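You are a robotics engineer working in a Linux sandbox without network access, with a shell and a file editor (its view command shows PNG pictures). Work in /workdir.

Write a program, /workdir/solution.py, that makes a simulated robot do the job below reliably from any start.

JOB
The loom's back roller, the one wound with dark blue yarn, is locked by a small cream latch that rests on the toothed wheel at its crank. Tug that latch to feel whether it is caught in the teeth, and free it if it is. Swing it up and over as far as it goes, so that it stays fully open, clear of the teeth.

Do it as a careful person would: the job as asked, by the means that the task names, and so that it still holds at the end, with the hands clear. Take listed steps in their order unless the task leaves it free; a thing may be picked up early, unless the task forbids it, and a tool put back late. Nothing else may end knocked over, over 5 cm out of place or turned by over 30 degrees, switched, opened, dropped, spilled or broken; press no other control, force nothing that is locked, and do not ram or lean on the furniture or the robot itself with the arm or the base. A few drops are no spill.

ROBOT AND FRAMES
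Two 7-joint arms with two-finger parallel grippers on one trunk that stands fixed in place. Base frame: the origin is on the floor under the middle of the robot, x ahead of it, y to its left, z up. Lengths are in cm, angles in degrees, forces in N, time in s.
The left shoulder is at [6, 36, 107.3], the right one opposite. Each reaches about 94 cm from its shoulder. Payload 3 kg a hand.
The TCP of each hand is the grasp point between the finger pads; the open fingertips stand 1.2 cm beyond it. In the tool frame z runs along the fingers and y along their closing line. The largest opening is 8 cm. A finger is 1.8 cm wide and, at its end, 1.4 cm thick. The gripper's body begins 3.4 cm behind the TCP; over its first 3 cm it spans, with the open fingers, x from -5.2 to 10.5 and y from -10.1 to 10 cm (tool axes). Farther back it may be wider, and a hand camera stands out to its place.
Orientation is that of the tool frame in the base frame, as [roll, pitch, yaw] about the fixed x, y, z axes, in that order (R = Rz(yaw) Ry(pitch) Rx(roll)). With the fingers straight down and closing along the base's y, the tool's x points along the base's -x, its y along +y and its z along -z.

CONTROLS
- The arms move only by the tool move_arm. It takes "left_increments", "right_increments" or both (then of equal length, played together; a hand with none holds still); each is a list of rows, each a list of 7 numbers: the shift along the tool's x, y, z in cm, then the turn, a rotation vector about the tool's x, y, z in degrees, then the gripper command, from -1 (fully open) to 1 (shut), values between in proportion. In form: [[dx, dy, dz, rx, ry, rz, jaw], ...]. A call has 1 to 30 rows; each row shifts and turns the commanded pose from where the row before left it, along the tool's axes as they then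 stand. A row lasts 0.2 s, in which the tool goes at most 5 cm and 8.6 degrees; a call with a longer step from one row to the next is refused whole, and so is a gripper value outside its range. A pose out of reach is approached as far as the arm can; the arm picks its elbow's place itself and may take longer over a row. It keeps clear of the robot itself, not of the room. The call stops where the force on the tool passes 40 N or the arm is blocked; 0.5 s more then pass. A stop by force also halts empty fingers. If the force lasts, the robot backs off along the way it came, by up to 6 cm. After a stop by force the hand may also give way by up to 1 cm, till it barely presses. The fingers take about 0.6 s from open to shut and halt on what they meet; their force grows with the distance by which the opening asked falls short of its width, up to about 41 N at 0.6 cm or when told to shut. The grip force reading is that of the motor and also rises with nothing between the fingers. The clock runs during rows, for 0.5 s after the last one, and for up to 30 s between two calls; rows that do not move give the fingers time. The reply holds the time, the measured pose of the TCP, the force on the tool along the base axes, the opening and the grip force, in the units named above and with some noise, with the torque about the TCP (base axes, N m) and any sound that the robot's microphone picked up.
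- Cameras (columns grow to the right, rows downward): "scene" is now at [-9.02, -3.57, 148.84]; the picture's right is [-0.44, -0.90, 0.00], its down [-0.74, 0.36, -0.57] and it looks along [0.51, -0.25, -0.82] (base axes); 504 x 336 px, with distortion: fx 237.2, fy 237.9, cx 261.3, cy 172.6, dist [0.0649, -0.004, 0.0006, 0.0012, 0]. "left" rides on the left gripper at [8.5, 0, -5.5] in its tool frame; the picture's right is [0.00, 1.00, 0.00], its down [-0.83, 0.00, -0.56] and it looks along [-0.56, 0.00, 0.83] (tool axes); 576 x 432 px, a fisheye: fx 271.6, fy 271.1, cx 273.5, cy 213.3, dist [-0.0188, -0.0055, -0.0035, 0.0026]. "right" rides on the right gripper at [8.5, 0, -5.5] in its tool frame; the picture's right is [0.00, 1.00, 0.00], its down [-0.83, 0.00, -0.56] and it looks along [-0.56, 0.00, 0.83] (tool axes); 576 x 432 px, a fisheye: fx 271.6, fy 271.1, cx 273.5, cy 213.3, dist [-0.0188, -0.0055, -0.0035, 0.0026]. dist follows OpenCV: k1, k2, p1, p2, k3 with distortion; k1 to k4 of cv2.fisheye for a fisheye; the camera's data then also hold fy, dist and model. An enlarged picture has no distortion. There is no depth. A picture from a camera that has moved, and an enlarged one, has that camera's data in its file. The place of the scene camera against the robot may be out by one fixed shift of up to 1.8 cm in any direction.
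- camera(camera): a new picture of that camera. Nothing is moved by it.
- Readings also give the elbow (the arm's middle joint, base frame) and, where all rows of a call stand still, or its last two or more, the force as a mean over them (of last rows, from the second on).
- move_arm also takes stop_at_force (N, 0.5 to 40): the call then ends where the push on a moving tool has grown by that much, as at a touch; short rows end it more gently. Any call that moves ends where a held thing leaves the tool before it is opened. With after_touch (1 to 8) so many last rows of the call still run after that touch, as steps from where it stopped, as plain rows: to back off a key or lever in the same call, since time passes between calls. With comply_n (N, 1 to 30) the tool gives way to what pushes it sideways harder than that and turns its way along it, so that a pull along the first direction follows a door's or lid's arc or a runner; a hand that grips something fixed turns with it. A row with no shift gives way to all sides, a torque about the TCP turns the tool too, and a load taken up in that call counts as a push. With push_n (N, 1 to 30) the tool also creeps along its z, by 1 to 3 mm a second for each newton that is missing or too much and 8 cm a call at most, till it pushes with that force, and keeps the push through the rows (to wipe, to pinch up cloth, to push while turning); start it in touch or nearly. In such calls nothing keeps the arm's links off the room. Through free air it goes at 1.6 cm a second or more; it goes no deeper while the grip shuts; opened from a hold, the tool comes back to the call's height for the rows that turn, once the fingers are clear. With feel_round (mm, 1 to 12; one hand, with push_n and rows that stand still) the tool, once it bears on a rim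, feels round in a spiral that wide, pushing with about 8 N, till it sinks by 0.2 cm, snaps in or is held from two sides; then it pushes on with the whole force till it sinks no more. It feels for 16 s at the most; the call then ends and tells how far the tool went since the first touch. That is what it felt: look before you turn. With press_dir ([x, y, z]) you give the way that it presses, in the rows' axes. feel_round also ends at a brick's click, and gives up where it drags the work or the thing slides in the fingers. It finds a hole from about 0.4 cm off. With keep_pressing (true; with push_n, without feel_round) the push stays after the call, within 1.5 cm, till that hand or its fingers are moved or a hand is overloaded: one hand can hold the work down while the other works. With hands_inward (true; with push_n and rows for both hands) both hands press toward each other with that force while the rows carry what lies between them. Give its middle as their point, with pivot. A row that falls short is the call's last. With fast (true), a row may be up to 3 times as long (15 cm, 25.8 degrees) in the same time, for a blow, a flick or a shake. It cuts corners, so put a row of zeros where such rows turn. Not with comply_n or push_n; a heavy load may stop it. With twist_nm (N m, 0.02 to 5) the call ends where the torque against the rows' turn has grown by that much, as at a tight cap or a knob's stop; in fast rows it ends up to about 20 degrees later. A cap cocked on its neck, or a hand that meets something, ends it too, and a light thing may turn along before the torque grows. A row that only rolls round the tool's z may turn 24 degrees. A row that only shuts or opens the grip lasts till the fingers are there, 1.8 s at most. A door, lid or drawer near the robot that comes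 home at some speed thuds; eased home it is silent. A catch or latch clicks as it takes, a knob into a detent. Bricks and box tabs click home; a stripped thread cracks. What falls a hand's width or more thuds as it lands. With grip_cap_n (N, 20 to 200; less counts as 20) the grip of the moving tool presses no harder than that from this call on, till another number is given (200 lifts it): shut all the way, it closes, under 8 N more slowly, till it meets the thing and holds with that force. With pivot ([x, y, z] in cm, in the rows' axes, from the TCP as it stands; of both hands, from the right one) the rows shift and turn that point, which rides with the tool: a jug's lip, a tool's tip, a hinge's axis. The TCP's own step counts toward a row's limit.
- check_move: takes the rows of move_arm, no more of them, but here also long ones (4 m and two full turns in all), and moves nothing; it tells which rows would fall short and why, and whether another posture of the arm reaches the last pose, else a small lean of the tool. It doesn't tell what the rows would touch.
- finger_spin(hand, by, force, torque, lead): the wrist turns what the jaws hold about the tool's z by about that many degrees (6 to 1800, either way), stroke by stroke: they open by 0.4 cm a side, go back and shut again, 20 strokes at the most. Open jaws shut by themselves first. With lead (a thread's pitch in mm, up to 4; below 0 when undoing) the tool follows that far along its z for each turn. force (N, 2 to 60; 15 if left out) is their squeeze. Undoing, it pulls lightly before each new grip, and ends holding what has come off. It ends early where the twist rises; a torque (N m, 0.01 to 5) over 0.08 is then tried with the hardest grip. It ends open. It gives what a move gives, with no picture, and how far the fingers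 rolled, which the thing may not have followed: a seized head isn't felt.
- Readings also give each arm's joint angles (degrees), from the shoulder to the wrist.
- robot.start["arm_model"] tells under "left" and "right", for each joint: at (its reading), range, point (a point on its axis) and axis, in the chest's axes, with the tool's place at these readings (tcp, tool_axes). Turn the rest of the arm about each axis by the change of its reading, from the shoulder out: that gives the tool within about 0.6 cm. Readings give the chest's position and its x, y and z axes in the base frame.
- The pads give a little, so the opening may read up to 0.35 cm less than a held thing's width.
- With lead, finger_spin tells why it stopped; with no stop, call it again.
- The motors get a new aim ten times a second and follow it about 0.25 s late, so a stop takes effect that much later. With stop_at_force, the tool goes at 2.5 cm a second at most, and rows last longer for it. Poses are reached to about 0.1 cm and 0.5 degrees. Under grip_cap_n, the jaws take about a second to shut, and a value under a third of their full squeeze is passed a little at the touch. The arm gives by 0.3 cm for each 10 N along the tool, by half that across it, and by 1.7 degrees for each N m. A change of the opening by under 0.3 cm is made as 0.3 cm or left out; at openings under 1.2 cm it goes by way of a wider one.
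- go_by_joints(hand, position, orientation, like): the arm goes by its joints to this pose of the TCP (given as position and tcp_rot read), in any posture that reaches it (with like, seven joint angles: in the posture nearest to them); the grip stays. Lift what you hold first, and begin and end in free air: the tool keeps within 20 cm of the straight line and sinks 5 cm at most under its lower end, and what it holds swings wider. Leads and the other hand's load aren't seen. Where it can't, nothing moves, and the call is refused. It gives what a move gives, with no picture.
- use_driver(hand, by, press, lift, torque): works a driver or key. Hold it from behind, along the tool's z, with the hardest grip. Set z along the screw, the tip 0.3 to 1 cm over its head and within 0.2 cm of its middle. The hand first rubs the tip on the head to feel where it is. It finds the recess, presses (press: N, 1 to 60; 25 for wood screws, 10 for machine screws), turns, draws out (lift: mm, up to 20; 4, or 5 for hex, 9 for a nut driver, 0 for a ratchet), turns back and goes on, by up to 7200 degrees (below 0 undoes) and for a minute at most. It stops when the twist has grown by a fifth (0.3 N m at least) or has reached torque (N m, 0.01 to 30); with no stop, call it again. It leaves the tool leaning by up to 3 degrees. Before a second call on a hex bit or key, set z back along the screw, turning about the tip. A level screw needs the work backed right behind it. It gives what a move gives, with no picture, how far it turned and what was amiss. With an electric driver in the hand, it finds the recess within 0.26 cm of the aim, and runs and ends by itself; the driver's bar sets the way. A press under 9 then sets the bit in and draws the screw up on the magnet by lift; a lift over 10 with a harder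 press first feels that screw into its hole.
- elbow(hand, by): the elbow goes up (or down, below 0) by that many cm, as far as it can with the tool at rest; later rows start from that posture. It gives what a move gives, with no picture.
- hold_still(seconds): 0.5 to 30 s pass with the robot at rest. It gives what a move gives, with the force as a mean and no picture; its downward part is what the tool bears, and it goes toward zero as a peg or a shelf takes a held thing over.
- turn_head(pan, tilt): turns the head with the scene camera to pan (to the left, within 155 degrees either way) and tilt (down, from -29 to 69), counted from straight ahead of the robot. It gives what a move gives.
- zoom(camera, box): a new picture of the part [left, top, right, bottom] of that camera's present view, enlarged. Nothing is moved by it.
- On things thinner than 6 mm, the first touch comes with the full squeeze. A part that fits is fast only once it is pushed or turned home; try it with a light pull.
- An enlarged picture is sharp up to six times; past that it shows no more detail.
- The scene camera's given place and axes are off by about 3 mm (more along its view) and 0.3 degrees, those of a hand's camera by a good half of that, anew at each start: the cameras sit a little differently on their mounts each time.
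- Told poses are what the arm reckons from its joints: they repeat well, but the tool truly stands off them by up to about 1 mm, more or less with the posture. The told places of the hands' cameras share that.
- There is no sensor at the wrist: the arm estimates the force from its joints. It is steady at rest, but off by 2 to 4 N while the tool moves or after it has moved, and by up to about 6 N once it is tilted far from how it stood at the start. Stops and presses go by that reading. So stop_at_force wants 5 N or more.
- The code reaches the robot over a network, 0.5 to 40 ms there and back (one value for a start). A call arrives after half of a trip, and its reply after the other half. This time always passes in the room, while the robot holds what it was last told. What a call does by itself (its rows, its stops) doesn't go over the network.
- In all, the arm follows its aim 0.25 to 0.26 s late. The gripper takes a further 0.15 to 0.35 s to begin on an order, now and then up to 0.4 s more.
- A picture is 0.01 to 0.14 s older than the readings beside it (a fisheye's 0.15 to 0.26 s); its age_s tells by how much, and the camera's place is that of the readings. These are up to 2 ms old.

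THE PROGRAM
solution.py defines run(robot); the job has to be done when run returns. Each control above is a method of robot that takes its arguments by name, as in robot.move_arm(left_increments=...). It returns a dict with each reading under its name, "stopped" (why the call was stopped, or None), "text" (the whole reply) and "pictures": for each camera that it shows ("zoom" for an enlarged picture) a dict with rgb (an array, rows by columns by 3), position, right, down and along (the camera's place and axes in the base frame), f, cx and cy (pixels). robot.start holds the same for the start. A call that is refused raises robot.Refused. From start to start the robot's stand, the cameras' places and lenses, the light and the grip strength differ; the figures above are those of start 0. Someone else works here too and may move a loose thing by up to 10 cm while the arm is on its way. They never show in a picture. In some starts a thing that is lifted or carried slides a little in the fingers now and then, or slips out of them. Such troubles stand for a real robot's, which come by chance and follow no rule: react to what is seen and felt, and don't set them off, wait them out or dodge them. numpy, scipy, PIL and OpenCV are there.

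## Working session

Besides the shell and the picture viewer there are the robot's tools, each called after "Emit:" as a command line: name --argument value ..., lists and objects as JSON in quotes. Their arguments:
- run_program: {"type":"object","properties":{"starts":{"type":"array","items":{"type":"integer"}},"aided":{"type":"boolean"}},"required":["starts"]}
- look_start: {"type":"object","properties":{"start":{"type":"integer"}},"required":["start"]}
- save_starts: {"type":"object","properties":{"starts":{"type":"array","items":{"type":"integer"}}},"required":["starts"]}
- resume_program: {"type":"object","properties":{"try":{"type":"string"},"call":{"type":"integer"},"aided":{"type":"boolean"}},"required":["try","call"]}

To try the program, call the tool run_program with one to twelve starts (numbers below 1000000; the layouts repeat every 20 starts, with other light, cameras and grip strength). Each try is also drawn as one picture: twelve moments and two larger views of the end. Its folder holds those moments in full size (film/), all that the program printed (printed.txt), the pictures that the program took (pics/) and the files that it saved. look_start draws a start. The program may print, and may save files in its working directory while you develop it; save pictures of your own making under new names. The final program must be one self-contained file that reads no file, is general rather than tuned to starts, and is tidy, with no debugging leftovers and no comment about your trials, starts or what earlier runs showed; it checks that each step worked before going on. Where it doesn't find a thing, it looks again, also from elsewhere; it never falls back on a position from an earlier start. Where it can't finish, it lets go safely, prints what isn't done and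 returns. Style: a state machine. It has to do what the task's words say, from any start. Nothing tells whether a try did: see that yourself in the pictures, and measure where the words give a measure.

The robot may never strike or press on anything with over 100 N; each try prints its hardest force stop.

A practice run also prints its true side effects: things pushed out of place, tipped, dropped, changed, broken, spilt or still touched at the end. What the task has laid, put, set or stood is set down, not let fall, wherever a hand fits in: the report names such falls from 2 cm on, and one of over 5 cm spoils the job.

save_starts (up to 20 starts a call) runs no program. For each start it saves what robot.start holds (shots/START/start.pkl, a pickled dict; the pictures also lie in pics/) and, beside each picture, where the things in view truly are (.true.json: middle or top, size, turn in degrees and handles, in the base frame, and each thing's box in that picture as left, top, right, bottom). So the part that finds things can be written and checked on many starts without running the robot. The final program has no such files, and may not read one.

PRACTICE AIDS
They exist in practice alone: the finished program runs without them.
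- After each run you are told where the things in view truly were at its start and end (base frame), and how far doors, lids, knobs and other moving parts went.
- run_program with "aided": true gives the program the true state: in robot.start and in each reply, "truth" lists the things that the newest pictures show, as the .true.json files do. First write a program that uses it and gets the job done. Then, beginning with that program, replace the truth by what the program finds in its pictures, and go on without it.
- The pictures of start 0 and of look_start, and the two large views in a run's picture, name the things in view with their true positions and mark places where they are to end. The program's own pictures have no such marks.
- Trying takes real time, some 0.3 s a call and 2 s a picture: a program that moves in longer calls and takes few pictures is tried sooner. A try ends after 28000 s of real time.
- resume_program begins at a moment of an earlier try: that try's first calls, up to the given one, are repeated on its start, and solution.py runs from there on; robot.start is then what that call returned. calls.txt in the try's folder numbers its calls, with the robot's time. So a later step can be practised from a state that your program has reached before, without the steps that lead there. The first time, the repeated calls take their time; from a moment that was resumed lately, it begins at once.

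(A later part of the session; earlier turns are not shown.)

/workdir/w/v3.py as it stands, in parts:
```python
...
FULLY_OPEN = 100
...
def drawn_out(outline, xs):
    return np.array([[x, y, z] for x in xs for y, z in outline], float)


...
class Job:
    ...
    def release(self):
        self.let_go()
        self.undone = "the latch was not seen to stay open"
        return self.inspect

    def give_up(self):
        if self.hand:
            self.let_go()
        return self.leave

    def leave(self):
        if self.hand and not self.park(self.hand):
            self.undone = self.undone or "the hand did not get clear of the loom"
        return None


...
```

```bash
cd /workdir && grep -E "^\('(pull|jaw)" runs/020_start1020/log.txt | sed "s/'//g" | cut -c1-130; grep -E "^\('call" runs/020_start1020/log.txt | sed "s/'//g; s/, J.*F,/ F/" | cut -c1-130 | sed -n '6,8p'; echo; grep -E "^\('(pull|jaw)" runs/019_start1001/log.txt | sed "s/'//g" | cut -c1-130 | sed -n '1,3p;8,20p'
```

```text
(jaw, 1.0, [0.57, 4.17, 57.22], 1.5, [-4.3, 4.6, 3.7], 29.2)
(pull, 9.0, swung 4.1 lag 4.2 res 3.4, [0.08, 0.0], 1.5, [-4.4, -0.2, 1.4], None, 0)
(pull, 12.0, swung 16.3 lag 4.0 res 4.3, [0.07, 0.03], 1.5, [-5.5, 0.1, 2.0], None, 0)
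(pull, 12.0, swung 29.3 lag 3.0 res 4.1, [0.06, 0.01], 1.5, [-4.7, 0.2, 2.7], None, 0)
(pull, 12.0, swung 41.7 lag 2.6 res 3.5, [0.07, 0.02], 1.5, [-4.1, 1.1, 2.4], None, 0)
(pull, 12.0, swung 53.8 lag 2.6 res 3.0, [0.06, -0.0], 1.5, [-4.2, 2.6, 3.1], None, 0)
(pull, 12.0, swung 66.8 lag 1.5 res 2.8, [0.06, -0.02], 1.5, [-4.1, 2.2, 2.0], None, 0)
(pull, 12.0, swung 79.4 lag 0.9 res 2.5, [0.05, -0.01], 1.5, [-3.7, 4.2, 3.2], None, 0)
(pull, 10.6, swung 90.6 lag 0.4 res 2.7, [0.06, -0.03], 1.47, [-3.7, 3.8, 3.1], None, 0)
(pull, 3.0, swung 92.3 lag 1.6 res 2.9, [0.07, -0.01], 1.47, [-3.9, 4.2, 3.4], None, 0)
(pull, 3.0, swung 94.9 lag 2.1 res 4.0, [0.05, -0.02], 1.47, [-4.8, 4.0, 4.2], None, 0)
(pull, 3.0, swung 96.9 lag 3.1 res 5.2, [0.06, -0.0], 1.47, [-4.8, 4.2, 5.6], None, 0)
(pull, 3.0, swung 98.4 lag 4.6 res 7.3, [0.05, -0.01], 1.5, [-6.0, 5.1, 7.7], None, 0)
(pull, 3.0, swung 98.5 lag 7.5 res 10.7, [0.05, -0.01], 1.5, [-8.5, 5.7, 10.8], None, 0)
(pull, 3.0, swung 98.5 lag 10.4 res 17.0, [0.04, -0.0], 1.5, [-14.2, 6.6, 16.2], None, 0)
(pull, -5.9, swung 98.5 lag 4.6 res 9.1, [0.05, -0.01], 1.5, [-8.2, 5.5, 9.1], None, 0)
(jaw, 0.2, [0.57, 4.19, 156.26], 3.2, [0.7, 0.9, 0.3], 0.0)
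(jaw, 1.0, [0.54, 4.15, 143.4], 1.47, [-0.8, 1.3, -0.2], 28.6)
(pull, 3.7, swung 86.3 lag 3.6 res 4.5, [0.05, 0.0], 1.47, [-2.9, 0.0, 3.2], None, 0)
(pull, 3.0, swung 86.3 lag 6.6 res 9.1, [0.05, 0.0], 1.47, [-7.6, 0.2, 6.5], None, 0)
(pull, -4.6, swung 86.3 lag 2.0 res 3.2, [0.05, 0.0], 1.47, [-3.8, 1.7, 1.9], None, 0)
(jaw, 0.2, [0.55, 4.15, 143.34], 3.17, [1.3, -0.5, -0.5], 0.1)
(call, 20, move_arm, left, [69.79, -6.64, 84.84], [179.9, 0.1, -134.8] F [1.1, 0.1, 0.4], None)
(call, 21, move_arm, left, [69.86, -6.62, 81.91], [179.9, 0.1, -135.3] F [1.3, 0.2, 0.5], None)
(call, 22, move_arm, left, [69.77, -6.5, 81.9], [179.9, 0.1, -135.3] F [-4.3, 4.6, 3.7], None)

(jaw, 1.0, [0.59, 4.17, 55.68], 1.46, [-3.8, 3.8, 1.0], 24.9)
(pull, 9.0, swung 9.2 lag 0.3 res 1.6, [0.07, -0.05], 1.46, [-2.8, 2.0, -1.6], None, 0)
(pull, 12.0, swung 20.8 lag 0.7 res 2.0, [0.04, -0.08], 1.46, [-3.3, 1.7, -1.4], None, 0)
(pull, 12.0, swung 80.6 lag 0.9 res 3.5, [0.04, 0.15], 1.46, [-1.9, 4.4, 5.7], None, 0)
(pull, 9.4, swung 89.7 lag 1.2 res 3.0, [0.04, 0.14], 1.46, [-1.6, 4.0, 4.1], None, 0)
(pull, 3.0, swung 93.0 lag 0.9 res 2.6, [0.03, 0.1], 1.46, [-2.9, 5.4, 3.5], None, 0)
(pull, 3.0, swung 95.4 lag 1.5 res 3.3, [0.03, 0.09], 1.46, [-2.1, 4.5, 4.1], None, 0)
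(pull, 3.0, swung 97.8 lag 2.1 res 3.8, [0.03, 0.11], 1.46, [-2.4, 4.2, 4.3], None, 0)
(pull, 3.0, swung 101.3 lag 1.6 res 4.2, [0.04, 0.15], 1.46, [-1.5, 4.6, 4.9], None, 0)
(pull, 3.0, swung 103.6 lag 2.2 res 4.0, [0.02, 0.09], 1.46, [-0.8, 4.6, 4.8], None, 0)
(pull, 3.0, swung 104.9 lag 3.9 res 6.9, [0.02, 0.13], 1.46, [-4.5, 5.6, 7.1], None, 0)
(pull, 3.0, swung 104.9 lag 6.9 res 12.9, [0.02, 0.07], 1.46, [-6.7, 4.9, 12.7], None, 0)
(pull, -3.8, swung 104.9 lag 3.1 res 7.0, [0.02, 0.07], 1.46, [-4.2, 3.6, 6.8], None, 0)
(jaw, 0.2, [0.54, 4.68, 160.47], 3.16, [-0.8, 2.1, 1.1], 0.0)
```

```bash
cd /workdir && sed -i 's/^LOOKOUTS = .*/LOOKOUTS = [(0, 58), (-25, 58), (0, 68), (-12, 64), (25, 58), (-35, 66)]/' w/v3.py && cp w/v3.py solution.py && python -m pyflakes solution.py 2>&1 | head; awk 'length>112{print FILENAME": "FNR": "length}' solution.py; sed -n '1,40p;112,160p' solution.py; sed -n '/^class Job/,$p' solution.py
```

```text
python3.13: No module named pyflakes
solution.py: 529: 114
"""Open the latch (pawl) of a loom's back roller.

The loom's frame has its origin on the latch's hinge: x runs along the hinge toward
the crank, y toward the back of the loom, z up. A latch pose is (x, y, z, yaw, angle):
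that frame in the robot's base frame, and how far the latch is turned open about x.
Lengths are in cm, angles in degrees, forces in N.
"""
import cv2
import numpy as np
from scipy.ndimage import map_coordinates
from scipy.spatial import ConvexHull
from scipy.spatial.transform import Rotation

UP = np.array([0.0, 0.0, 1.0])
SIDE = {"left": 1, "right": -1}
WIDE, AJAR, SHUT = -1.0, 0.2, 1.0       # gripper commands

AXLE = (4.65, -0.78)                    # the roller's axis (y, z)
PINCH = (0.45, 4.15, 56.7)              # the pads on the shut latch's tab: x, radius, bearing from y
PAD = 0.6                               # that spot of the pads lies so far beyond the TCP
TAB_WIDTH = 1.55
OUT_OF_TEETH = 12
FULLY_OPEN = 100

TUG = 9                                 # degrees
FIRMEST = 25                            # the hardest pull allowed on the latch
STIFFNESS = 1.45                        # the arm's pull for each degree that it is held back

# Where to look from afar: the heading of head and hands, and the hands' distance ahead.
LOOKOUTS = [(0, 58), (-25, 58), (0, 68), (-12, 64), (25, 58), (-35, 66)]
# Where to look from close by: the TCP in the loom's frame, and its camera's heading from x.
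HIGH_VIEWS = [((9, 1, 18), 0)]
CLOSE_VIEWS = [((9, 0, 9), 0), ((3.5, 2, 11), 90)]
SAFE_HEIGHT = 96                        # above this, a hand is clear of loom and tables
# The least scores that count as having seen the thing.
PLAIN_LOOM, PLAIN_LATCH = 0.25, 0.22


# ---------------------------------------------------------------- geometry

    """How much each pixel looks like wood and like dark blue, against the picture's own greys."""
    rgb = cv2.GaussianBlur(pic["rgb"].astype(np.float32), (0, 0), 0.8) + 4
    warmth, light = np.log(rgb[..., 0] / rgb[..., 2]), rgb.mean(-1)
    grey = (light > 60) & (light < 235) & (np.abs(warmth) < 0.45)
    cast, level = (np.median(warmth[grey]), np.median(light[grey])) if grey.any() else (0, 128)
    wood = ramp(warmth - cast, 0.12, 0.42) * ramp(light / level, 0.3, 0.6)
    blue = ramp(cast - warmth, 0.05, 0.2) * ramp(-light / level, -1.0, -0.7) * ramp(light, 10, 16)
    return wood, blue


def shades(pic, blur):
    """For each colour, an image that is higher on things of that colour than beside them."""
    rgb = np.log(cv2.GaussianBlur(pic["rgb"].astype(np.float32), (0, 0), blur) + 12)
    warmth = rgb[..., 0] - rgb[..., 2]
    return {"wood": warmth, "cream": -warmth, "blue": -0.5 * rgb[..., 0]}


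def search(score, poses, spread, rounds, keep, brood=12):
    """The best pose and its score, from ever finer scatter round the best of the given poses."""
    rng = np.random.default_rng(0)
    for k in range(rounds):
        scores = np.concatenate([score(poses[i:i + 1000]) for i in range(0, len(poses), 1000)])
        best = poses[np.argsort(-scores)[:keep]]
        scatter = rng.normal(size=(keep * brood, len(spread))) * spread * 0.72 ** k
        poses = np.vstack([best, best.repeat(keep * brood // len(best), 0) + scatter])
    return best[0], scores.max()


# ---------------------------------------------------------------- the loom from afar

YARN = drawn_out([(4.2, -0.6), (4.2, 0.8)], [-11.5, *range(-13, -60, -5)])
NO_YARN = np.vstack([drawn_out([AXLE, (4.6, 0.8)], [-9.5, -8]), drawn_out([(9, -1)], range(-12, -60, -15))])
WOOD = np.vstack([
    drawn_out(ring(AXLE, 2.5, 6), [3.3]),
    drawn_out([AXLE], [-6, -4, 1.5]),
    drawn_out([(7.8, -1.2), (4.6, 1.6), (0, 0.5), (-5, -2.2), (-5, -6), (-10, -5), (-16, -8)], [-1.6]),
])
NO_WOOD = np.array([[8, 10, -1], [4, 11, -1], [0, 12, -1], [-4, 12, -1], [-7, 9, -1]], float)


def find_loom(pics):
    """A rough latch pose, from the long blue roller with the crank and side frame at its end."""
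    wood, blue = zip(*map(colour_masks, pics))

    def match(masks, poses, inside, outside):
        inside, outside = placed(poses, inside), placed(poses, outside)
        shares = [look_up(mask, pic, inside).mean(1) - 0.5 * look_up(mask, pic, outside).mean(1)
                  for pic, mask in zip(pics, masks)]
        return np.maximum(shares, 0.01).mean(0)
class Job:
    """The state machine: each state is a method that returns the next one, or None at the end."""

    def __init__(self, robot):
        self.robot = robot
        self.reading = robot.start
        self.hand = None                # the working hand
        self.jaw = {"left": WIDE, "right": WIDE}
        self.pose = None                # the latch, as last seen
        self.lean = 0.0                 # how far the hand leans back over the whole swing
        self.aim = self.aim_polar = self.start_polar = self.rest_force = None
        self.lookouts = list(LOOKOUTS)
        self.grasps = 0
        self.undone = "the latch was not found"

    # ------------------------------------------------------------ moving

    def tcp(self, hand=None):
        hand = hand or self.hand
        return np.array(self.reading[hand + "_position"], float), turn("xyz", self.reading[hand + "_tcp_rot"])

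    def play(self, rows, hand=None, **options):
        """Run these rows and let the hand settle; False if they were stopped or fell short."""
        hand = hand or self.hand
        rows = rows + [[0, 0, 0, 0, 0, 0, self.jaw[hand]]] * 2
        for i in range(0, len(rows), 30):
            self.reading = self.robot.move_arm(**{hand + "_increments": rows[i:i + 30]}, **options)
            if self.reading["stopped"] or "out of reach" in self.reading["text"]:
                return False
        return True

    def reaches(self, way):
        """Whether the working arm can go through these poses; nothing is moved."""
        rows = rows_along(self.tcp(), way, self.jaw[self.hand], step=50, twist=90)
        return "every row is in reach" in self.robot.check_move(**{self.hand + "_increments": rows})["text"]

    def travel(self, goal, axes, hand=None):
        """Go up, across and down to a pose; False if the hand did not get there."""
        hand = hand or self.hand
        start = self.tcp(hand)
        lowest = [-np.inf, -np.inf, min(max(start[0][2], goal[2]), SAFE_HEIGHT)]
        way = [(np.maximum(start[0], lowest), start[1]), (np.maximum(goal, lowest), axes), (goal, axes)]
        moved = self.play(rows_along(start, way, self.jaw[hand]), hand)
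        return moved and np.linalg.norm(self.tcp(hand)[0] - goal) < 1

    def set_jaw(self, jaw, **options):
        self.jaw[self.hand] = jaw
        self.play([[0, 0, 0, 0, 0, 0, jaw]] * 3, **options)

    def park(self, hand, heading=0, ahead=58):
        """Hold a hand before its own shoulder, tipped so that its camera sees over the fingers."""
        axes = fingers_down(180 + heading) @ turn("y", -25)
        return self.travel(np.array([ahead, 34 * SIDE[hand], 108.0]), axes, hand)

    def let_go(self):
        """Open the fingers a little, and draw them straight up off the latch."""
        self.set_jaw(AJAR)
        position, axes = self.tcp()
        self.play(rows_along((position, axes), [(position + 6 * UP, axes)], AJAR, step=1.0))

    # ------------------------------------------------------------ looking

    def picture(self, camera):
        return self.robot.camera(camera=camera)["pictures"][camera]

    def close_up(self):
        """An enlarged picture of the crank end, from where the working hand is."""
        pic = self.picture(self.hand)
        middle = to_base(self.pose, [0, 1.5, 1])
        half = pic["f"] * np.arctan(8.5 / np.linalg.norm(middle - pic["position"]))
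        centre = np.clip(project(pic, middle), half, np.subtract(pic["rgb"].shape[1::-1], half))
        box = [int(v) for v in (*(centre - half), *(centre + half))]
        return self.robot.zoom(camera=self.hand, box=box)["pictures"]["zoom"]

    def look_from(self, views, lowest=0):
        """Update the latch's pose from these views; False if they can't be had or don't show it."""
        self.jaw[self.hand] = WIDE
        pics = []
        for place, heading in views:
            goal, axes = to_base(self.pose, place), fingers_down(self.pose[3] + heading)
            goal[2] = max(goal[2], lowest)
            if not (self.reaches([(goal, axes)]) and self.travel(goal, axes)):
                return False
            pics.append(self.close_up())
        self.pose, plain = fit_latch(pics, self.pose)
        return plain > PLAIN_LATCH

    # ------------------------------------------------------------ the tab's arc

    def on_arc(self, x, radius, bearing):
        """The tool's pose when the pads are at these polar coordinates round the hinge."""
        swung = np.clip((bearing - PINCH[2] - self.pose[4]) / FULLY_OPEN, 0, 1)
        axes = turn("z", self.pose[3]) @ turn("x", -self.lean * swung) @ fingers_down(90)
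        return to_base(self.pose, turn("x", bearing) @ [x, radius, 0]) - PAD * axes[:, 2], axes

    def polar(self):
        """The pads' measured polar coordinates round the hinge."""
        position, axes = self.tcp()
        x, y, z = (position + PAD * axes[:, 2] - self.pose[:3]) @ turn("z", self.pose[3])
        return np.array([x, np.hypot(y, z), np.degrees(np.arctan2(y, -z)) % 360 - 90])

    def swung(self):
        """The latch's angle, going by the hand."""
        return self.pose[4] + self.polar()[2] - self.start_polar[2]

    def lag(self):
        """How many degrees the latch holds the springy arm back from its aim."""
        return self.aim_polar[2] - self.polar()[2]

    def resistance(self):
        """The force with which the latch holds back against opening."""
        ahead = turn("z", self.pose[3]) @ turn("x", self.polar()[2]) @ UP
        return (self.rest_force - self.reading[self.hand + "_force"]) @ ahead

    def holds_tab(self):
        return abs(self.reading[self.hand + "_grip_width"] - TAB_WIDTH) < 0.35

    def pull(self, degrees):
        """Carry the tab round its hinge, giving way to its sideways push; False if the hold is lost."""
        pushed = (self.polar() - self.aim_polar)[:2]
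        shift = np.r_[pushed - np.clip(pushed, -0.07, 0.07), degrees]
        n = int(abs(degrees) / 3) + 1
        way = [self.on_arc(*(self.aim_polar + shift * (k + 1) / n)) for k in range(n)]
        rows = rows_along(self.aim, way, SHUT)
        self.aim, self.aim_polar = way[-1], self.aim_polar + shift
        return self.play(rows) and self.holds_tab()

    # ------------------------------------------------------------ states

    def survey(self):
        """Find the blue roller's crank end, each time from another lookout."""
        if not self.lookouts:
            return self.leave
        heading, ahead = self.lookouts.pop(0)
        for hand in SIDE:
            if not self.park(hand, heading, ahead):
                return self.survey
        self.robot.turn_head(pan=heading, tilt=45)
        self.pose, plain = find_loom([self.picture(camera) for camera in ("scene", "left", "right")])
        return self.confirm if plain > PLAIN_LOOM else self.survey

    def confirm(self):
        """Take the hand on the crank's side, and make out the latch itself before going near."""
        self.hand = "left" if to_base(self.pose, [18, 0, 0])[1] > 0 else "right"
        return self.inspect if self.look_from(HIGH_VIEWS, SAFE_HEIGHT) else self.survey

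    def inspect(self):
        """Measure the latch from two sides: before each grasp, and as the proof that it stays open."""
        if not self.look_from(CLOSE_VIEWS):
            return self.survey
        print(f"The latch stands at {self.pose[4]:.0f} degrees.")
        if self.pose[4] > FULLY_OPEN - 4:
            self.undone = None
            return self.leave
        self.undone = "the latch is not fully open"
        return self.plan if self.grasps < 5 else self.leave

    def plan(self):
        """Find the least backward lean with which the arm reaches the whole swing, with some to spare."""
        bearings = PINCH[2] + np.linspace(self.pose[4], FULLY_OPEN + 5, 8)
        outward = self.pose[:3] - [6, 36 * SIDE[self.hand], self.pose[2]]
        spare = 0.5 * outward / np.linalg.norm(outward)
        for self.lean in (0, 5, 10, 15):
            way = [self.on_arc(*PINCH[:2], bearing) for bearing in bearings]
            if self.reaches([(position + spare, axes) for position, axes in way]):
                return self.grasp
        self.undone = "the latch is out of reach"
        return self.leave

    def grasp(self):
        """Come down astride the thumb tab and pinch it along the hinge, so that it can swivel in the pads."""
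        self.grasps += 1
        goal, axes = self.on_arc(*PINCH[:2], PINCH[2] + self.pose[4])
        self.jaw[self.hand] = AJAR
        if not self.travel(goal + 3 * UP, axes):
            return self.release
        if not self.play(rows_along(self.tcp(), [(goal, axes)], AJAR, step=0.4), stop_at_force=7):
            if self.tcp()[0][2] > goal[2] + 0.6:
                return self.release
            self.play([[0, 0, -0.5, 0, 0, 0, AJAR]])    # a fingertip met the side frame
        self.aim, self.aim_polar = self.tcp(), self.polar()
        self.rest_force = np.array(self.reading[self.hand + "_force"])
        self.set_jaw(SHUT, grip_cap_n=30)
        if not self.holds_tab():
            return self.release
        self.start_polar = self.polar()
        return self.tug if self.pose[4] < OUT_OF_TEETH else self.swing

    def tug(self):
        """A short, light pull: a caught latch holds the hand back, a loose one comes along."""
        if not self.pull(TUG):
            return self.release
        caught = self.lag() > 0.65 * TUG or self.resistance() > 10
        print(f"Tug: the latch gave {self.swung() - self.pose[4]:.0f} of {TUG} degrees at "
              f"{self.resistance():.0f} N, so it is {'caught' if caught else 'not caught'}.")
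        return self.free if caught else self.swing

    def free(self):
        """Rock the latch in the teeth with a firm grip, tugging a little harder each time."""
        self.set_jaw(SHUT, grip_cap_n=200)
        for limit in (12, 18, FIRMEST):
            held = self.pull(-self.lag() - 3)
            while held and self.resistance() < limit and self.lag() < limit / STIFFNESS:
                if self.swung() > OUT_OF_TEETH:
                    print("The latch has come free of the teeth.")
                    return self.swing
                held = self.pull(3)
            if not held:
                return self.release
        self.undone = "the latch is caught in the teeth and does not come free"
        self.pull(-self.lag())
        return self.give_up

    def swing(self):
        """Carry the tab up and over, at last in small steps till the end stop holds the hand back."""
        lags = []
        while not lags or self.swung() < FULLY_OPEN - 14:
            if not self.pull(np.clip(FULLY_OPEN - 10 - self.swung(), 3, 12)):
                return self.release
            lags.append(self.lag())
            if self.resistance() > FIRMEST or lags[-1] > FIRMEST / STIFFNESS:
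                self.pull(-self.lag())
                return self.release
        running = np.median(lags) if len(lags) > 1 else 0
        while self.lag() < running + 5 and self.swung() < FULLY_OPEN + 12:
            if not self.pull(3):
                return self.release
        self.pull(min(0, running + 2 - self.lag()))     # ease off, yet keep it on the stop
        return self.release

    def release(self):
        self.let_go()
        self.undone = "the latch was not seen to stay open"
        return self.inspect

    def give_up(self):
        if self.hand:
            self.let_go()
        return self.leave

    def leave(self):
        if self.hand and not self.park(self.hand):
            self.undone = self.undone or "the hand did not get clear of the loom"
        return None


def run(robot):
    job = Job(robot)
    state = job.survey
    while state:
        try:
            state = state()
        except robot.Refused as refusal:
            print("The robot refused a call:", refusal)
            state = None if state in (job.give_up, job.leave) else job.give_up
    print(f"Not done: {job.undone}." if job.undone else "Done: the latch stays fully open, with the hands clear.")
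```

```bash
cd /workdir && python - <<'EOF'
s=open('w/v3.py').read()
def rep(a,b):
    global s
    assert s.count(a)==1,a
    s=s.replace(a,b)
rep("YARN = drawn_out([(4.2","# Points of the loom's frame that are blue or wooden, and points beside them that are not.\nYARN = drawn_out([(4.2")
rep('''    def release(self):
''','''    def release(self):
        """Let go, whether the swing is over or the hold went wrong, and see how the latch stands."""
''')
rep('''    def give_up(self):
''','''    def give_up(self):
        """Let go for good."""
''')
rep('''    def leave(self):
''','''    def leave(self):
        """Take the working hand away from the loom."""
''')
rep('''    print(f"Not done: {job.undone}." if job.undone else "Done: the latch stays fully open, with the hands clear.")
''','''    if job.undone:
        print(f"Not done: {job.undone}.")
    else:
        print("Done: the latch stays fully open, with the hands clear.")
''')
rep("OUT_OF_TEETH = 12\nFULLY_OPEN = 100\n","OUT_OF_TEETH, FULLY_OPEN = 12, 100      # angles of the latch\n")
open('w/v3.py','w').write(s)
EOF
cp w/v3.py solution.py && python -c "import ast;ast.parse(open('solution.py').read())" && grep -nE "open\(|pickle|json|truth|start [0-9]" solution.py; md5sum solution.py
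```

```text
330e1db51ba7d226a7c4fe4e96cf4d40  solution.py
```

Emit:
run_program --starts '[2000,2001,2002,2003,2004,2005,2006,2007,2008,2009,2010,2011]'

```text
start 2000: the program ran to its end; ended at 71 s after 49 calls; force stops 0; side effects: none; picture: runs/021_start2000/film.png
truly, at the start (base frame, cm): warp beam pawl middle [70.4, -6.2, 80.2], turned to -0.0 degrees (shut 0.0, open 100.0); cone of yarn middle [72.5, 41.4, 80.5], turned -65.0 degrees; cone of yarn middle [61.9, 50.6, 80.5], turned -65.0 degrees; reel of cord middle [54.8, 61.9, 77.0], turned 135.0 degrees; warp beam crank middle [93.0, -32.9, 77.5], turned to -0.0 degrees (shut 0.0, open 360.0)
truly, at the end (base frame, cm): warp beam pawl middle [73.1, -3.4, 79.7], turned to 100.0 degrees (shut 0.0, open 100.0); cone of yarn middle [72.5, 41.4, 80.5], turned -65.0 degrees; cone of yarn middle [61.9, 50.6, 80.5], turned -65.0 degrees; reel of cord middle [54.8, 61.9, 77.0], turned 135.0 degrees
truly, parts that move: warp beam pawl turns from 0 (shut) to 100 (open) degrees: -0 at the start, -0 to 100 on the way, 100 at the end; warp beam crank turns from 0 (shut) to 360 (open) degrees: -0 at the start, -0 to -0 on the way, -0 at the end
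The latch stands at 0 degrees.
Tug: the latch gave 7 of 9 degrees at 2 N, so it is not caught.
The latch stands at 100 degrees.
Done: the latch stays fully open, with the hands clear.

start 2001: the program ran to its end; ended at 70 s after 49 calls; force stops 0; side effects: none; picture: runs/021_start2001/film.png
truly, at the start (base frame, cm): warp beam pawl middle [63.3, 0.9, 80.2], turned to -0.0 degrees (shut 0.0, open 100.0); cone of yarn middle [65.4, 48.4, 80.5], turned -65.0 degrees; cone of yarn middle [54.8, 57.6, 80.5], turned -65.0 degrees; warp beam crank middle [85.9, -25.8, 77.5], turned to -0.0 degrees (shut 0.0, open 360.0)
truly, at the end (base frame, cm): warp beam pawl middle [66.0, 3.6, 79.7], turned to 100.0 degrees (shut 0.0, open 100.0); cone of yarn middle [65.4, 48.4, 80.5], turned -65.0 degrees; cone of yarn middle [54.8, 57.6, 80.5], turned -65.0 degrees; warp beam crank middle [85.9, -25.8, 77.5], turned to -0.0 degrees (shut 0.0, open 360.0)
truly, parts that move: warp beam pawl turns from 0 (shut) to 100 (open) degrees: -0 at the start, -0 to 100 on the way, 100 at the end; warp beam crank turns from 0 (shut) to 360 (open) degrees: -0 at the start, -0 to -0 on the way, -0 at the end
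The latch stands at 0 degrees.
Tug: the latch gave 6 of 9 degrees at 4 N, so it is not caught.
The latch stands at 99 degrees.
Done: the latch stays fully open, with the hands clear.

start 2002: the program ran to its end; ended at 73 s after 50 calls; force stops 0; side effects: none; picture: runs/021_start2002/film.png
truly, at the start (base frame, cm): warp beam pawl middle [66.8, -2.6, 80.2], turned to -0.0 degrees (shut 0.0, open 100.0); cone of yarn middle [68.9, 44.9, 80.5], turned -65.0 degrees; cone of yarn middle [58.3, 54.1, 80.5], turned -65.0 degrees; warp beam crank middle [89.4, -29.3, 77.5], turned to -0.0 degrees (shut 0.0, open 360.0); warp bundle middle [88.6, 2.1, 74.4]; warp bundle middle [90.2, 0.0, 74.0]
truly, at the end (base frame, cm): warp beam pawl middle [69.5, 0.1, 79.7], turned to 100.0 degrees (shut 0.0, open 100.0); cone of yarn middle [68.9, 44.9, 80.5], turned -65.0 degrees; cone of yarn middle [58.3, 54.1, 80.5], turned -65.0 degrees; warp beam crank middle [89.4, -29.3, 77.5], turned to -0.0 degrees (shut 0.0, open 360.0); reel of cord middle [51.3, 65.4, 77.0], turned 135.0 degrees
truly, parts that move: warp beam pawl turns from 0 (shut) to 100 (open) degrees: -0 at the start, -0 to 100 on the way, 100 at the end; warp beam crank turns from 0 (shut) to 360 (open) degrees: -0 at the start, -0 to -0 on the way, -0 at the end
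The latch stands at 1 degrees.
Tug: the latch gave 8 of 9 degrees at 3 N, so it is not caught.
The latch stands at 99 degrees.
Done: the latch stays fully open, with the hands clear.

start 2003: the program ran to its end; ended at 70 s after 48 calls; force stops 0; side effects: none; picture: runs/021_start2003/film.png
truly, at the start (base frame, cm): warp beam pawl middle [70.4, -6.2, 80.2], turned to -0.0 degrees (shut 0.0, open 100.0); cone of yarn middle [72.5, 41.4, 80.5], turned -65.0 degrees; cone of yarn middle [61.9, 50.6, 80.5], turned -65.0 degrees; warp beam crank middle [93.0, -32.9, 77.5], turned to -0.0 degrees (shut 0.0, open 360.0); reel of cord middle [54.8, 61.9, 77.0], turned 135.0 degrees
truly, at the end (base frame, cm): warp beam pawl middle [73.1, -3.4, 79.7], turned to 100.0 degrees (shut 0.0, open 100.0); cone of yarn middle [72.5, 41.4, 80.5], turned -65.0 degrees; cone of yarn middle [61.9, 50.6, 80.5], turned -65.0 degrees; reel of cord middle [54.8, 61.9, 77.0], turned 135.0 degrees
truly, parts that move: warp beam pawl turns from 0 (shut) to 100 (open) degrees: -0 at the start, -0 to 100 on the way, 100 at the end; warp beam crank turns from 0 (shut) to 360 (open) degrees: -0 at the start, -0 to -0 on the way, -0 at the end
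The latch stands at 0 degrees.
Tug: the latch gave 8 of 9 degrees at 3 N, so it is not caught.
The latch stands at 99 degrees.
Done: the latch stays fully open, with the hands clear.

start 2004: the program ran to its end; ended at 70 s after 49 calls; force stops 0; side effects: none; picture: runs/021_start2004/film.png
truly, at the start (base frame, cm): warp beam pawl middle [63.3, 0.9, 80.2], turned to -0.0 degrees (shut 0.0, open 100.0); cone of yarn middle [65.4, 48.4, 80.5], turned -65.0 degrees; cone of yarn middle [54.8, 57.6, 80.5], turned -65.0 degrees; warp beam crank middle [85.9, -25.8, 77.5], turned to -0.0 degrees (shut 0.0, open 360.0); warp bundle middle [85.0, 5.7, 74.4]; warp bundle middle [86.7, 3.5, 74.0]
truly, at the end (base frame, cm): warp beam pawl middle [66.0, 3.6, 79.7], turned to 100.0 degrees (shut 0.0, open 100.0); cone of yarn middle [65.4, 48.4, 80.5], turned -65.0 degrees; cone of yarn middle [54.8, 57.6, 80.5], turned -65.0 degrees; warp beam crank middle [85.9, -25.8, 77.5], turned to -0.0 degrees (shut 0.0, open 360.0)
truly, parts that move: warp beam pawl turns from 0 (shut) to 100 (open) degrees: -0 at the start, -0 to 100 on the way, 100 at the end; warp beam crank turns from 0 (shut) to 360 (open) degrees: -0 at the start, -0 to -0 on the way, -0 at the end
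The latch stands at 1 degrees.
Tug: the latch gave 6 of 9 degrees at 4 N, so it is not caught.
The latch stands at 99 degrees.
Done: the latch stays fully open, with the hands clear.

start 2005: the program ran to its end; ended at 71 s after 49 calls; force stops 0; side effects: none; picture: runs/021_start2005/film.png
truly, at the start (base frame, cm): warp beam pawl middle [66.8, -2.6, 80.2], turned to -0.0 degrees (shut 0.0, open 100.0); cone of yarn middle [68.9, 44.9, 80.5], turned -65.0 degrees; cone of yarn middle [58.3, 54.1, 80.5], turned -65.0 degrees; warp beam crank middle [89.4, -29.3, 77.5], turned to -0.0 degrees (shut 0.0, open 360.0)
truly, at the end (base frame, cm): warp beam pawl middle [69.5, 0.1, 79.7], turned to 100.0 degrees (shut 0.0, open 100.0); cone of yarn middle [68.9, 44.9, 80.5], turned -65.0 degrees; cone of yarn middle [58.3, 54.1, 80.5], turned -65.0 degrees; warp beam crank middle [89.4, -29.3, 77.5], turned to -0.0 degrees (shut 0.0, open 360.0); reel of cord middle [51.3, 65.4, 77.0], turned 135.0 degrees
truly, parts that move: warp beam pawl turns from 0 (shut) to 100 (open) degrees: -0 at the start, -0 to 100 on the way, 100 at the end; warp beam crank turns from 0 (shut) to 360 (open) degrees: -0 at the start, -0 to -0 on the way, -0 at the end
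The latch stands at 1 degrees.
Tug: the latch gave 6 of 9 degrees at 3 N, so it is not caught.
The latch stands at 100 degrees.
Done: the latch stays fully open, with the hands clear.

start 2006: the program ran to its end; ended at 70 s after 48 calls; force stops 0; side effects: none; picture: runs/021_start2006/film.png
truly, at the start (base frame, cm): warp beam pawl middle [70.4, -6.2, 80.2], turned to -0.0 degrees (shut 0.0, open 100.0); cone of yarn middle [72.5, 41.4, 80.5], turned -65.0 degrees; cone of yarn middle [61.9, 50.6, 80.5], turned -65.0 degrees
truly, at the end (base frame, cm): warp beam pawl middle [73.1, -3.4, 79.7], turned to 100.0 degrees (shut 0.0, open 100.0); cone of yarn middle [72.5, 41.4, 80.5], turned -65.0 degrees; cone of yarn middle [61.9, 50.6, 80.5], turned -65.0 degrees; reel of cord middle [54.8, 61.9, 77.0], turned 135.0 degrees
truly, parts that move: warp beam pawl turns from 0 (shut) to 100 (open) degrees: -0 at the start, -0 to 100 on the way, 100 at the end; warp beam crank turns from 0 (shut) to 360 (open) degrees: -0 at the start, -0 to -0 on the way, -0 at the end
The latch stands at -0 degrees.
Tug: the latch gave 6 of 9 degrees at 4 N, so it is not caught.
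The latch stands at 99 degrees.
Done: the latch stays fully open, with the hands clear.

start 2007: the program ran to its end; ended at 71 s after 49 calls; force stops 0; side effects: none; picture: runs/021_start2007/film.png
truly, at the start (base frame, cm): warp beam pawl middle [63.3, 0.9, 80.2], turned to -0.0 degrees (shut 0.0, open 100.0); warp beam crank middle [85.9, -25.8, 77.5], turned to -0.0 degrees (shut 0.0, open 360.0); cone of yarn middle [65.4, 48.4, 80.5], turned -65.0 degrees; cone of yarn middle [54.8, 57.6, 80.5], turned -65.0 degrees
truly, at the end (base frame, cm): warp beam pawl middle [66.0, 3.6, 79.7], turned to 100.0 degrees (shut 0.0, open 100.0); cone of yarn middle [65.4, 48.4, 80.5], turned -65.0 degrees; cone of yarn middle [54.8, 57.6, 80.5], turned -65.0 degrees; warp beam crank middle [85.9, -25.8, 77.5], turned to -0.0 degrees (shut 0.0, open 360.0)
truly, parts that move: warp beam pawl turns from 0 (shut) to 100 (open) degrees: -0 at the start, -0 to 100 on the way, 100 at the end; warp beam crank turns from 0 (shut) to 360 (open) degrees: -0 at the start, -0 to -0 on the way, -0 at the end
The latch stands at -0 degrees.
Tug: the latch gave 7 of 9 degrees at 5 N, so it is not caught.
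The latch stands at 99 degrees.
Done: the latch stays fully open, with the hands clear.

start 2008: the program ran to its end; ended at 71 s after 50 calls; force stops 0; side effects: none; picture: runs/021_start2008/film.png
truly, at the start (base frame, cm): warp beam pawl middle [66.8, -2.6, 80.2], turned to -0.0 degrees (shut 0.0, open 100.0); cone of yarn middle [68.9, 44.9, 80.5], turned -65.0 degrees; cone of yarn middle [58.3, 54.1, 80.5], turned -65.0 degrees
truly, at the end (base frame, cm): warp beam pawl middle [69.5, 0.1, 79.7], turned to 100.0 degrees (shut 0.0, open 100.0); cone of yarn middle [68.9, 44.9, 80.5], turned -65.0 degrees; cone of yarn middle [58.3, 54.1, 80.5], turned -65.0 degrees; warp beam crank middle [89.4, -29.3, 77.5], turned to -0.0 degrees (shut 0.0, open 360.0); reel of cord middle [51.3, 65.4, 77.0], turned 135.0 degrees
truly, parts that move: warp beam pawl turns from 0 (shut) to 100 (open) degrees: -0 at the start, -0 to 100 on the way, 100 at the end; warp beam crank turns from 0 (shut) to 360 (open) degrees: -0 at the start, -0 to -0 on the way, -0 at the end
The latch stands at -3 degrees.
Tug: the latch gave 6 of 9 degrees at 3 N, so it is not caught.
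The latch stands at 99 degrees.
Done: the latch stays fully open, with the hands clear.

start 2009: the program ran to its end; ended at 70 s after 49 calls; force stops 0; side effects: none; picture: runs/021_start2009/film.png
truly, at the start (base frame, cm): warp beam pawl middle [70.4, -6.2, 80.2], turned to -0.0 degrees (shut 0.0, open 100.0); cone of yarn middle [72.5, 41.4, 80.5], turned -65.0 degrees; warp beam crank middle [93.0, -32.9, 77.5], turned to -0.0 degrees (shut 0.0, open 360.0); cone of yarn middle [61.9, 50.6, 80.5], turned -65.0 degrees
truly, at the end (base frame, cm): warp beam pawl middle [73.1, -3.4, 79.7], turned to 100.0 degrees (shut 0.0, open 100.0); cone of yarn middle [72.5, 41.4, 80.5], turned -65.0 degrees; cone of yarn middle [61.9, 50.6, 80.5], turned -65.0 degrees; reel of cord middle [54.8, 61.9, 77.0], turned 135.0 degrees
truly, parts that move: warp beam pawl turns from 0 (shut) to 100 (open) degrees: -0 at the start, -0 to 100 on the way, 100 at the end; warp beam crank turns from 0 (shut) to 360 (open) degrees: -0 at the start, -0 to -0 on the way, -0 at the end
The latch stands at 0 degrees.
Tug: the latch gave 8 of 9 degrees at 2 N, so it is not caught.
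The latch stands at 100 degrees.
Done: the latch stays fully open, with the hands clear.

start 2010: the program ran to its end; ended at 68 s after 48 calls; force stops 0; side effects: none; picture: runs/021_start2010/film.png
truly, at the start (base frame, cm): warp beam pawl middle [63.3, 0.9, 80.2], turned to -0.0 degrees (shut 0.0, open 100.0); cone of yarn middle [65.4, 48.4, 80.5], turned -65.0 degrees; warp beam crank middle [85.9, -25.8, 77.5], turned to -0.0 degrees (shut 0.0, open 360.0); cone of yarn middle [54.8, 57.6, 80.5], turned -65.0 degrees; warp bundle middle [85.0, 5.7, 74.4]; warp bundle middle [86.7, 3.5, 74.0]
truly, at the end (base frame, cm): warp beam pawl middle [66.0, 3.6, 79.7], turned to 100.0 degrees (shut 0.0, open 100.0); cone of yarn middle [65.4, 48.4, 80.5], turned -65.0 degrees; cone of yarn middle [54.8, 57.6, 80.5], turned -65.0 degrees; warp beam crank middle [85.9, -25.8, 77.5], turned to -0.0 degrees (shut 0.0, open 360.0)
truly, parts that move: warp beam pawl turns from 0 (shut) to 100 (open) degrees: -0 at the start, -0 to 100 on the way, 100 at the end; warp beam crank turns from 0 (shut) to 360 (open) degrees: -0 at the start, -0 to -0 on the way, -0 at the end
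The latch stands at 3 degrees.
Tug: the latch gave 6 of 9 degrees at 3 N, so it is not caught.
The latch stands at 99 degrees.
Done: the latch stays fully open, with the hands clear.

start 2011: the program ran to its end; ended at 70 s after 48 calls; force stops 0; side effects: none; picture: runs/021_start2011/film.png
truly, at the start (base frame, cm): warp beam pawl middle [73.9, -2.6, 80.2], turned to -0.0 degrees (shut 0.0, open 100.0); cone of yarn middle [76.0, 44.9, 80.5], turned -65.0 degrees; cone of yarn middle [65.4, 54.1, 80.5], turned -65.0 degrees
truly, at the end (base frame, cm): warp beam pawl middle [76.6, 0.1, 79.7], turned to 100.0 degrees (shut 0.0, open 100.0); cone of yarn middle [76.0, 44.9, 80.5], turned -65.0 degrees; cone of yarn middle [65.4, 54.1, 80.5], turned -65.0 degrees; reel of cord middle [58.3, 65.4, 77.0], turned 135.0 degrees
truly, parts that move: warp beam pawl turns from 0 (shut) to 100 (open) degrees: -0 at the start, -0 to 100 on the way, 100 at the end; warp beam crank turns from 0 (shut) to 360 (open) degrees: -0 at the start, -0 to -0 on the way, -0 at the end
The latch stands at 0 degrees.
Tug: the latch gave 8 of 9 degrees at 3 N, so it is not caught.
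The latch stands at 99 degrees.
Done: the latch stays fully open, with the hands clear.
```

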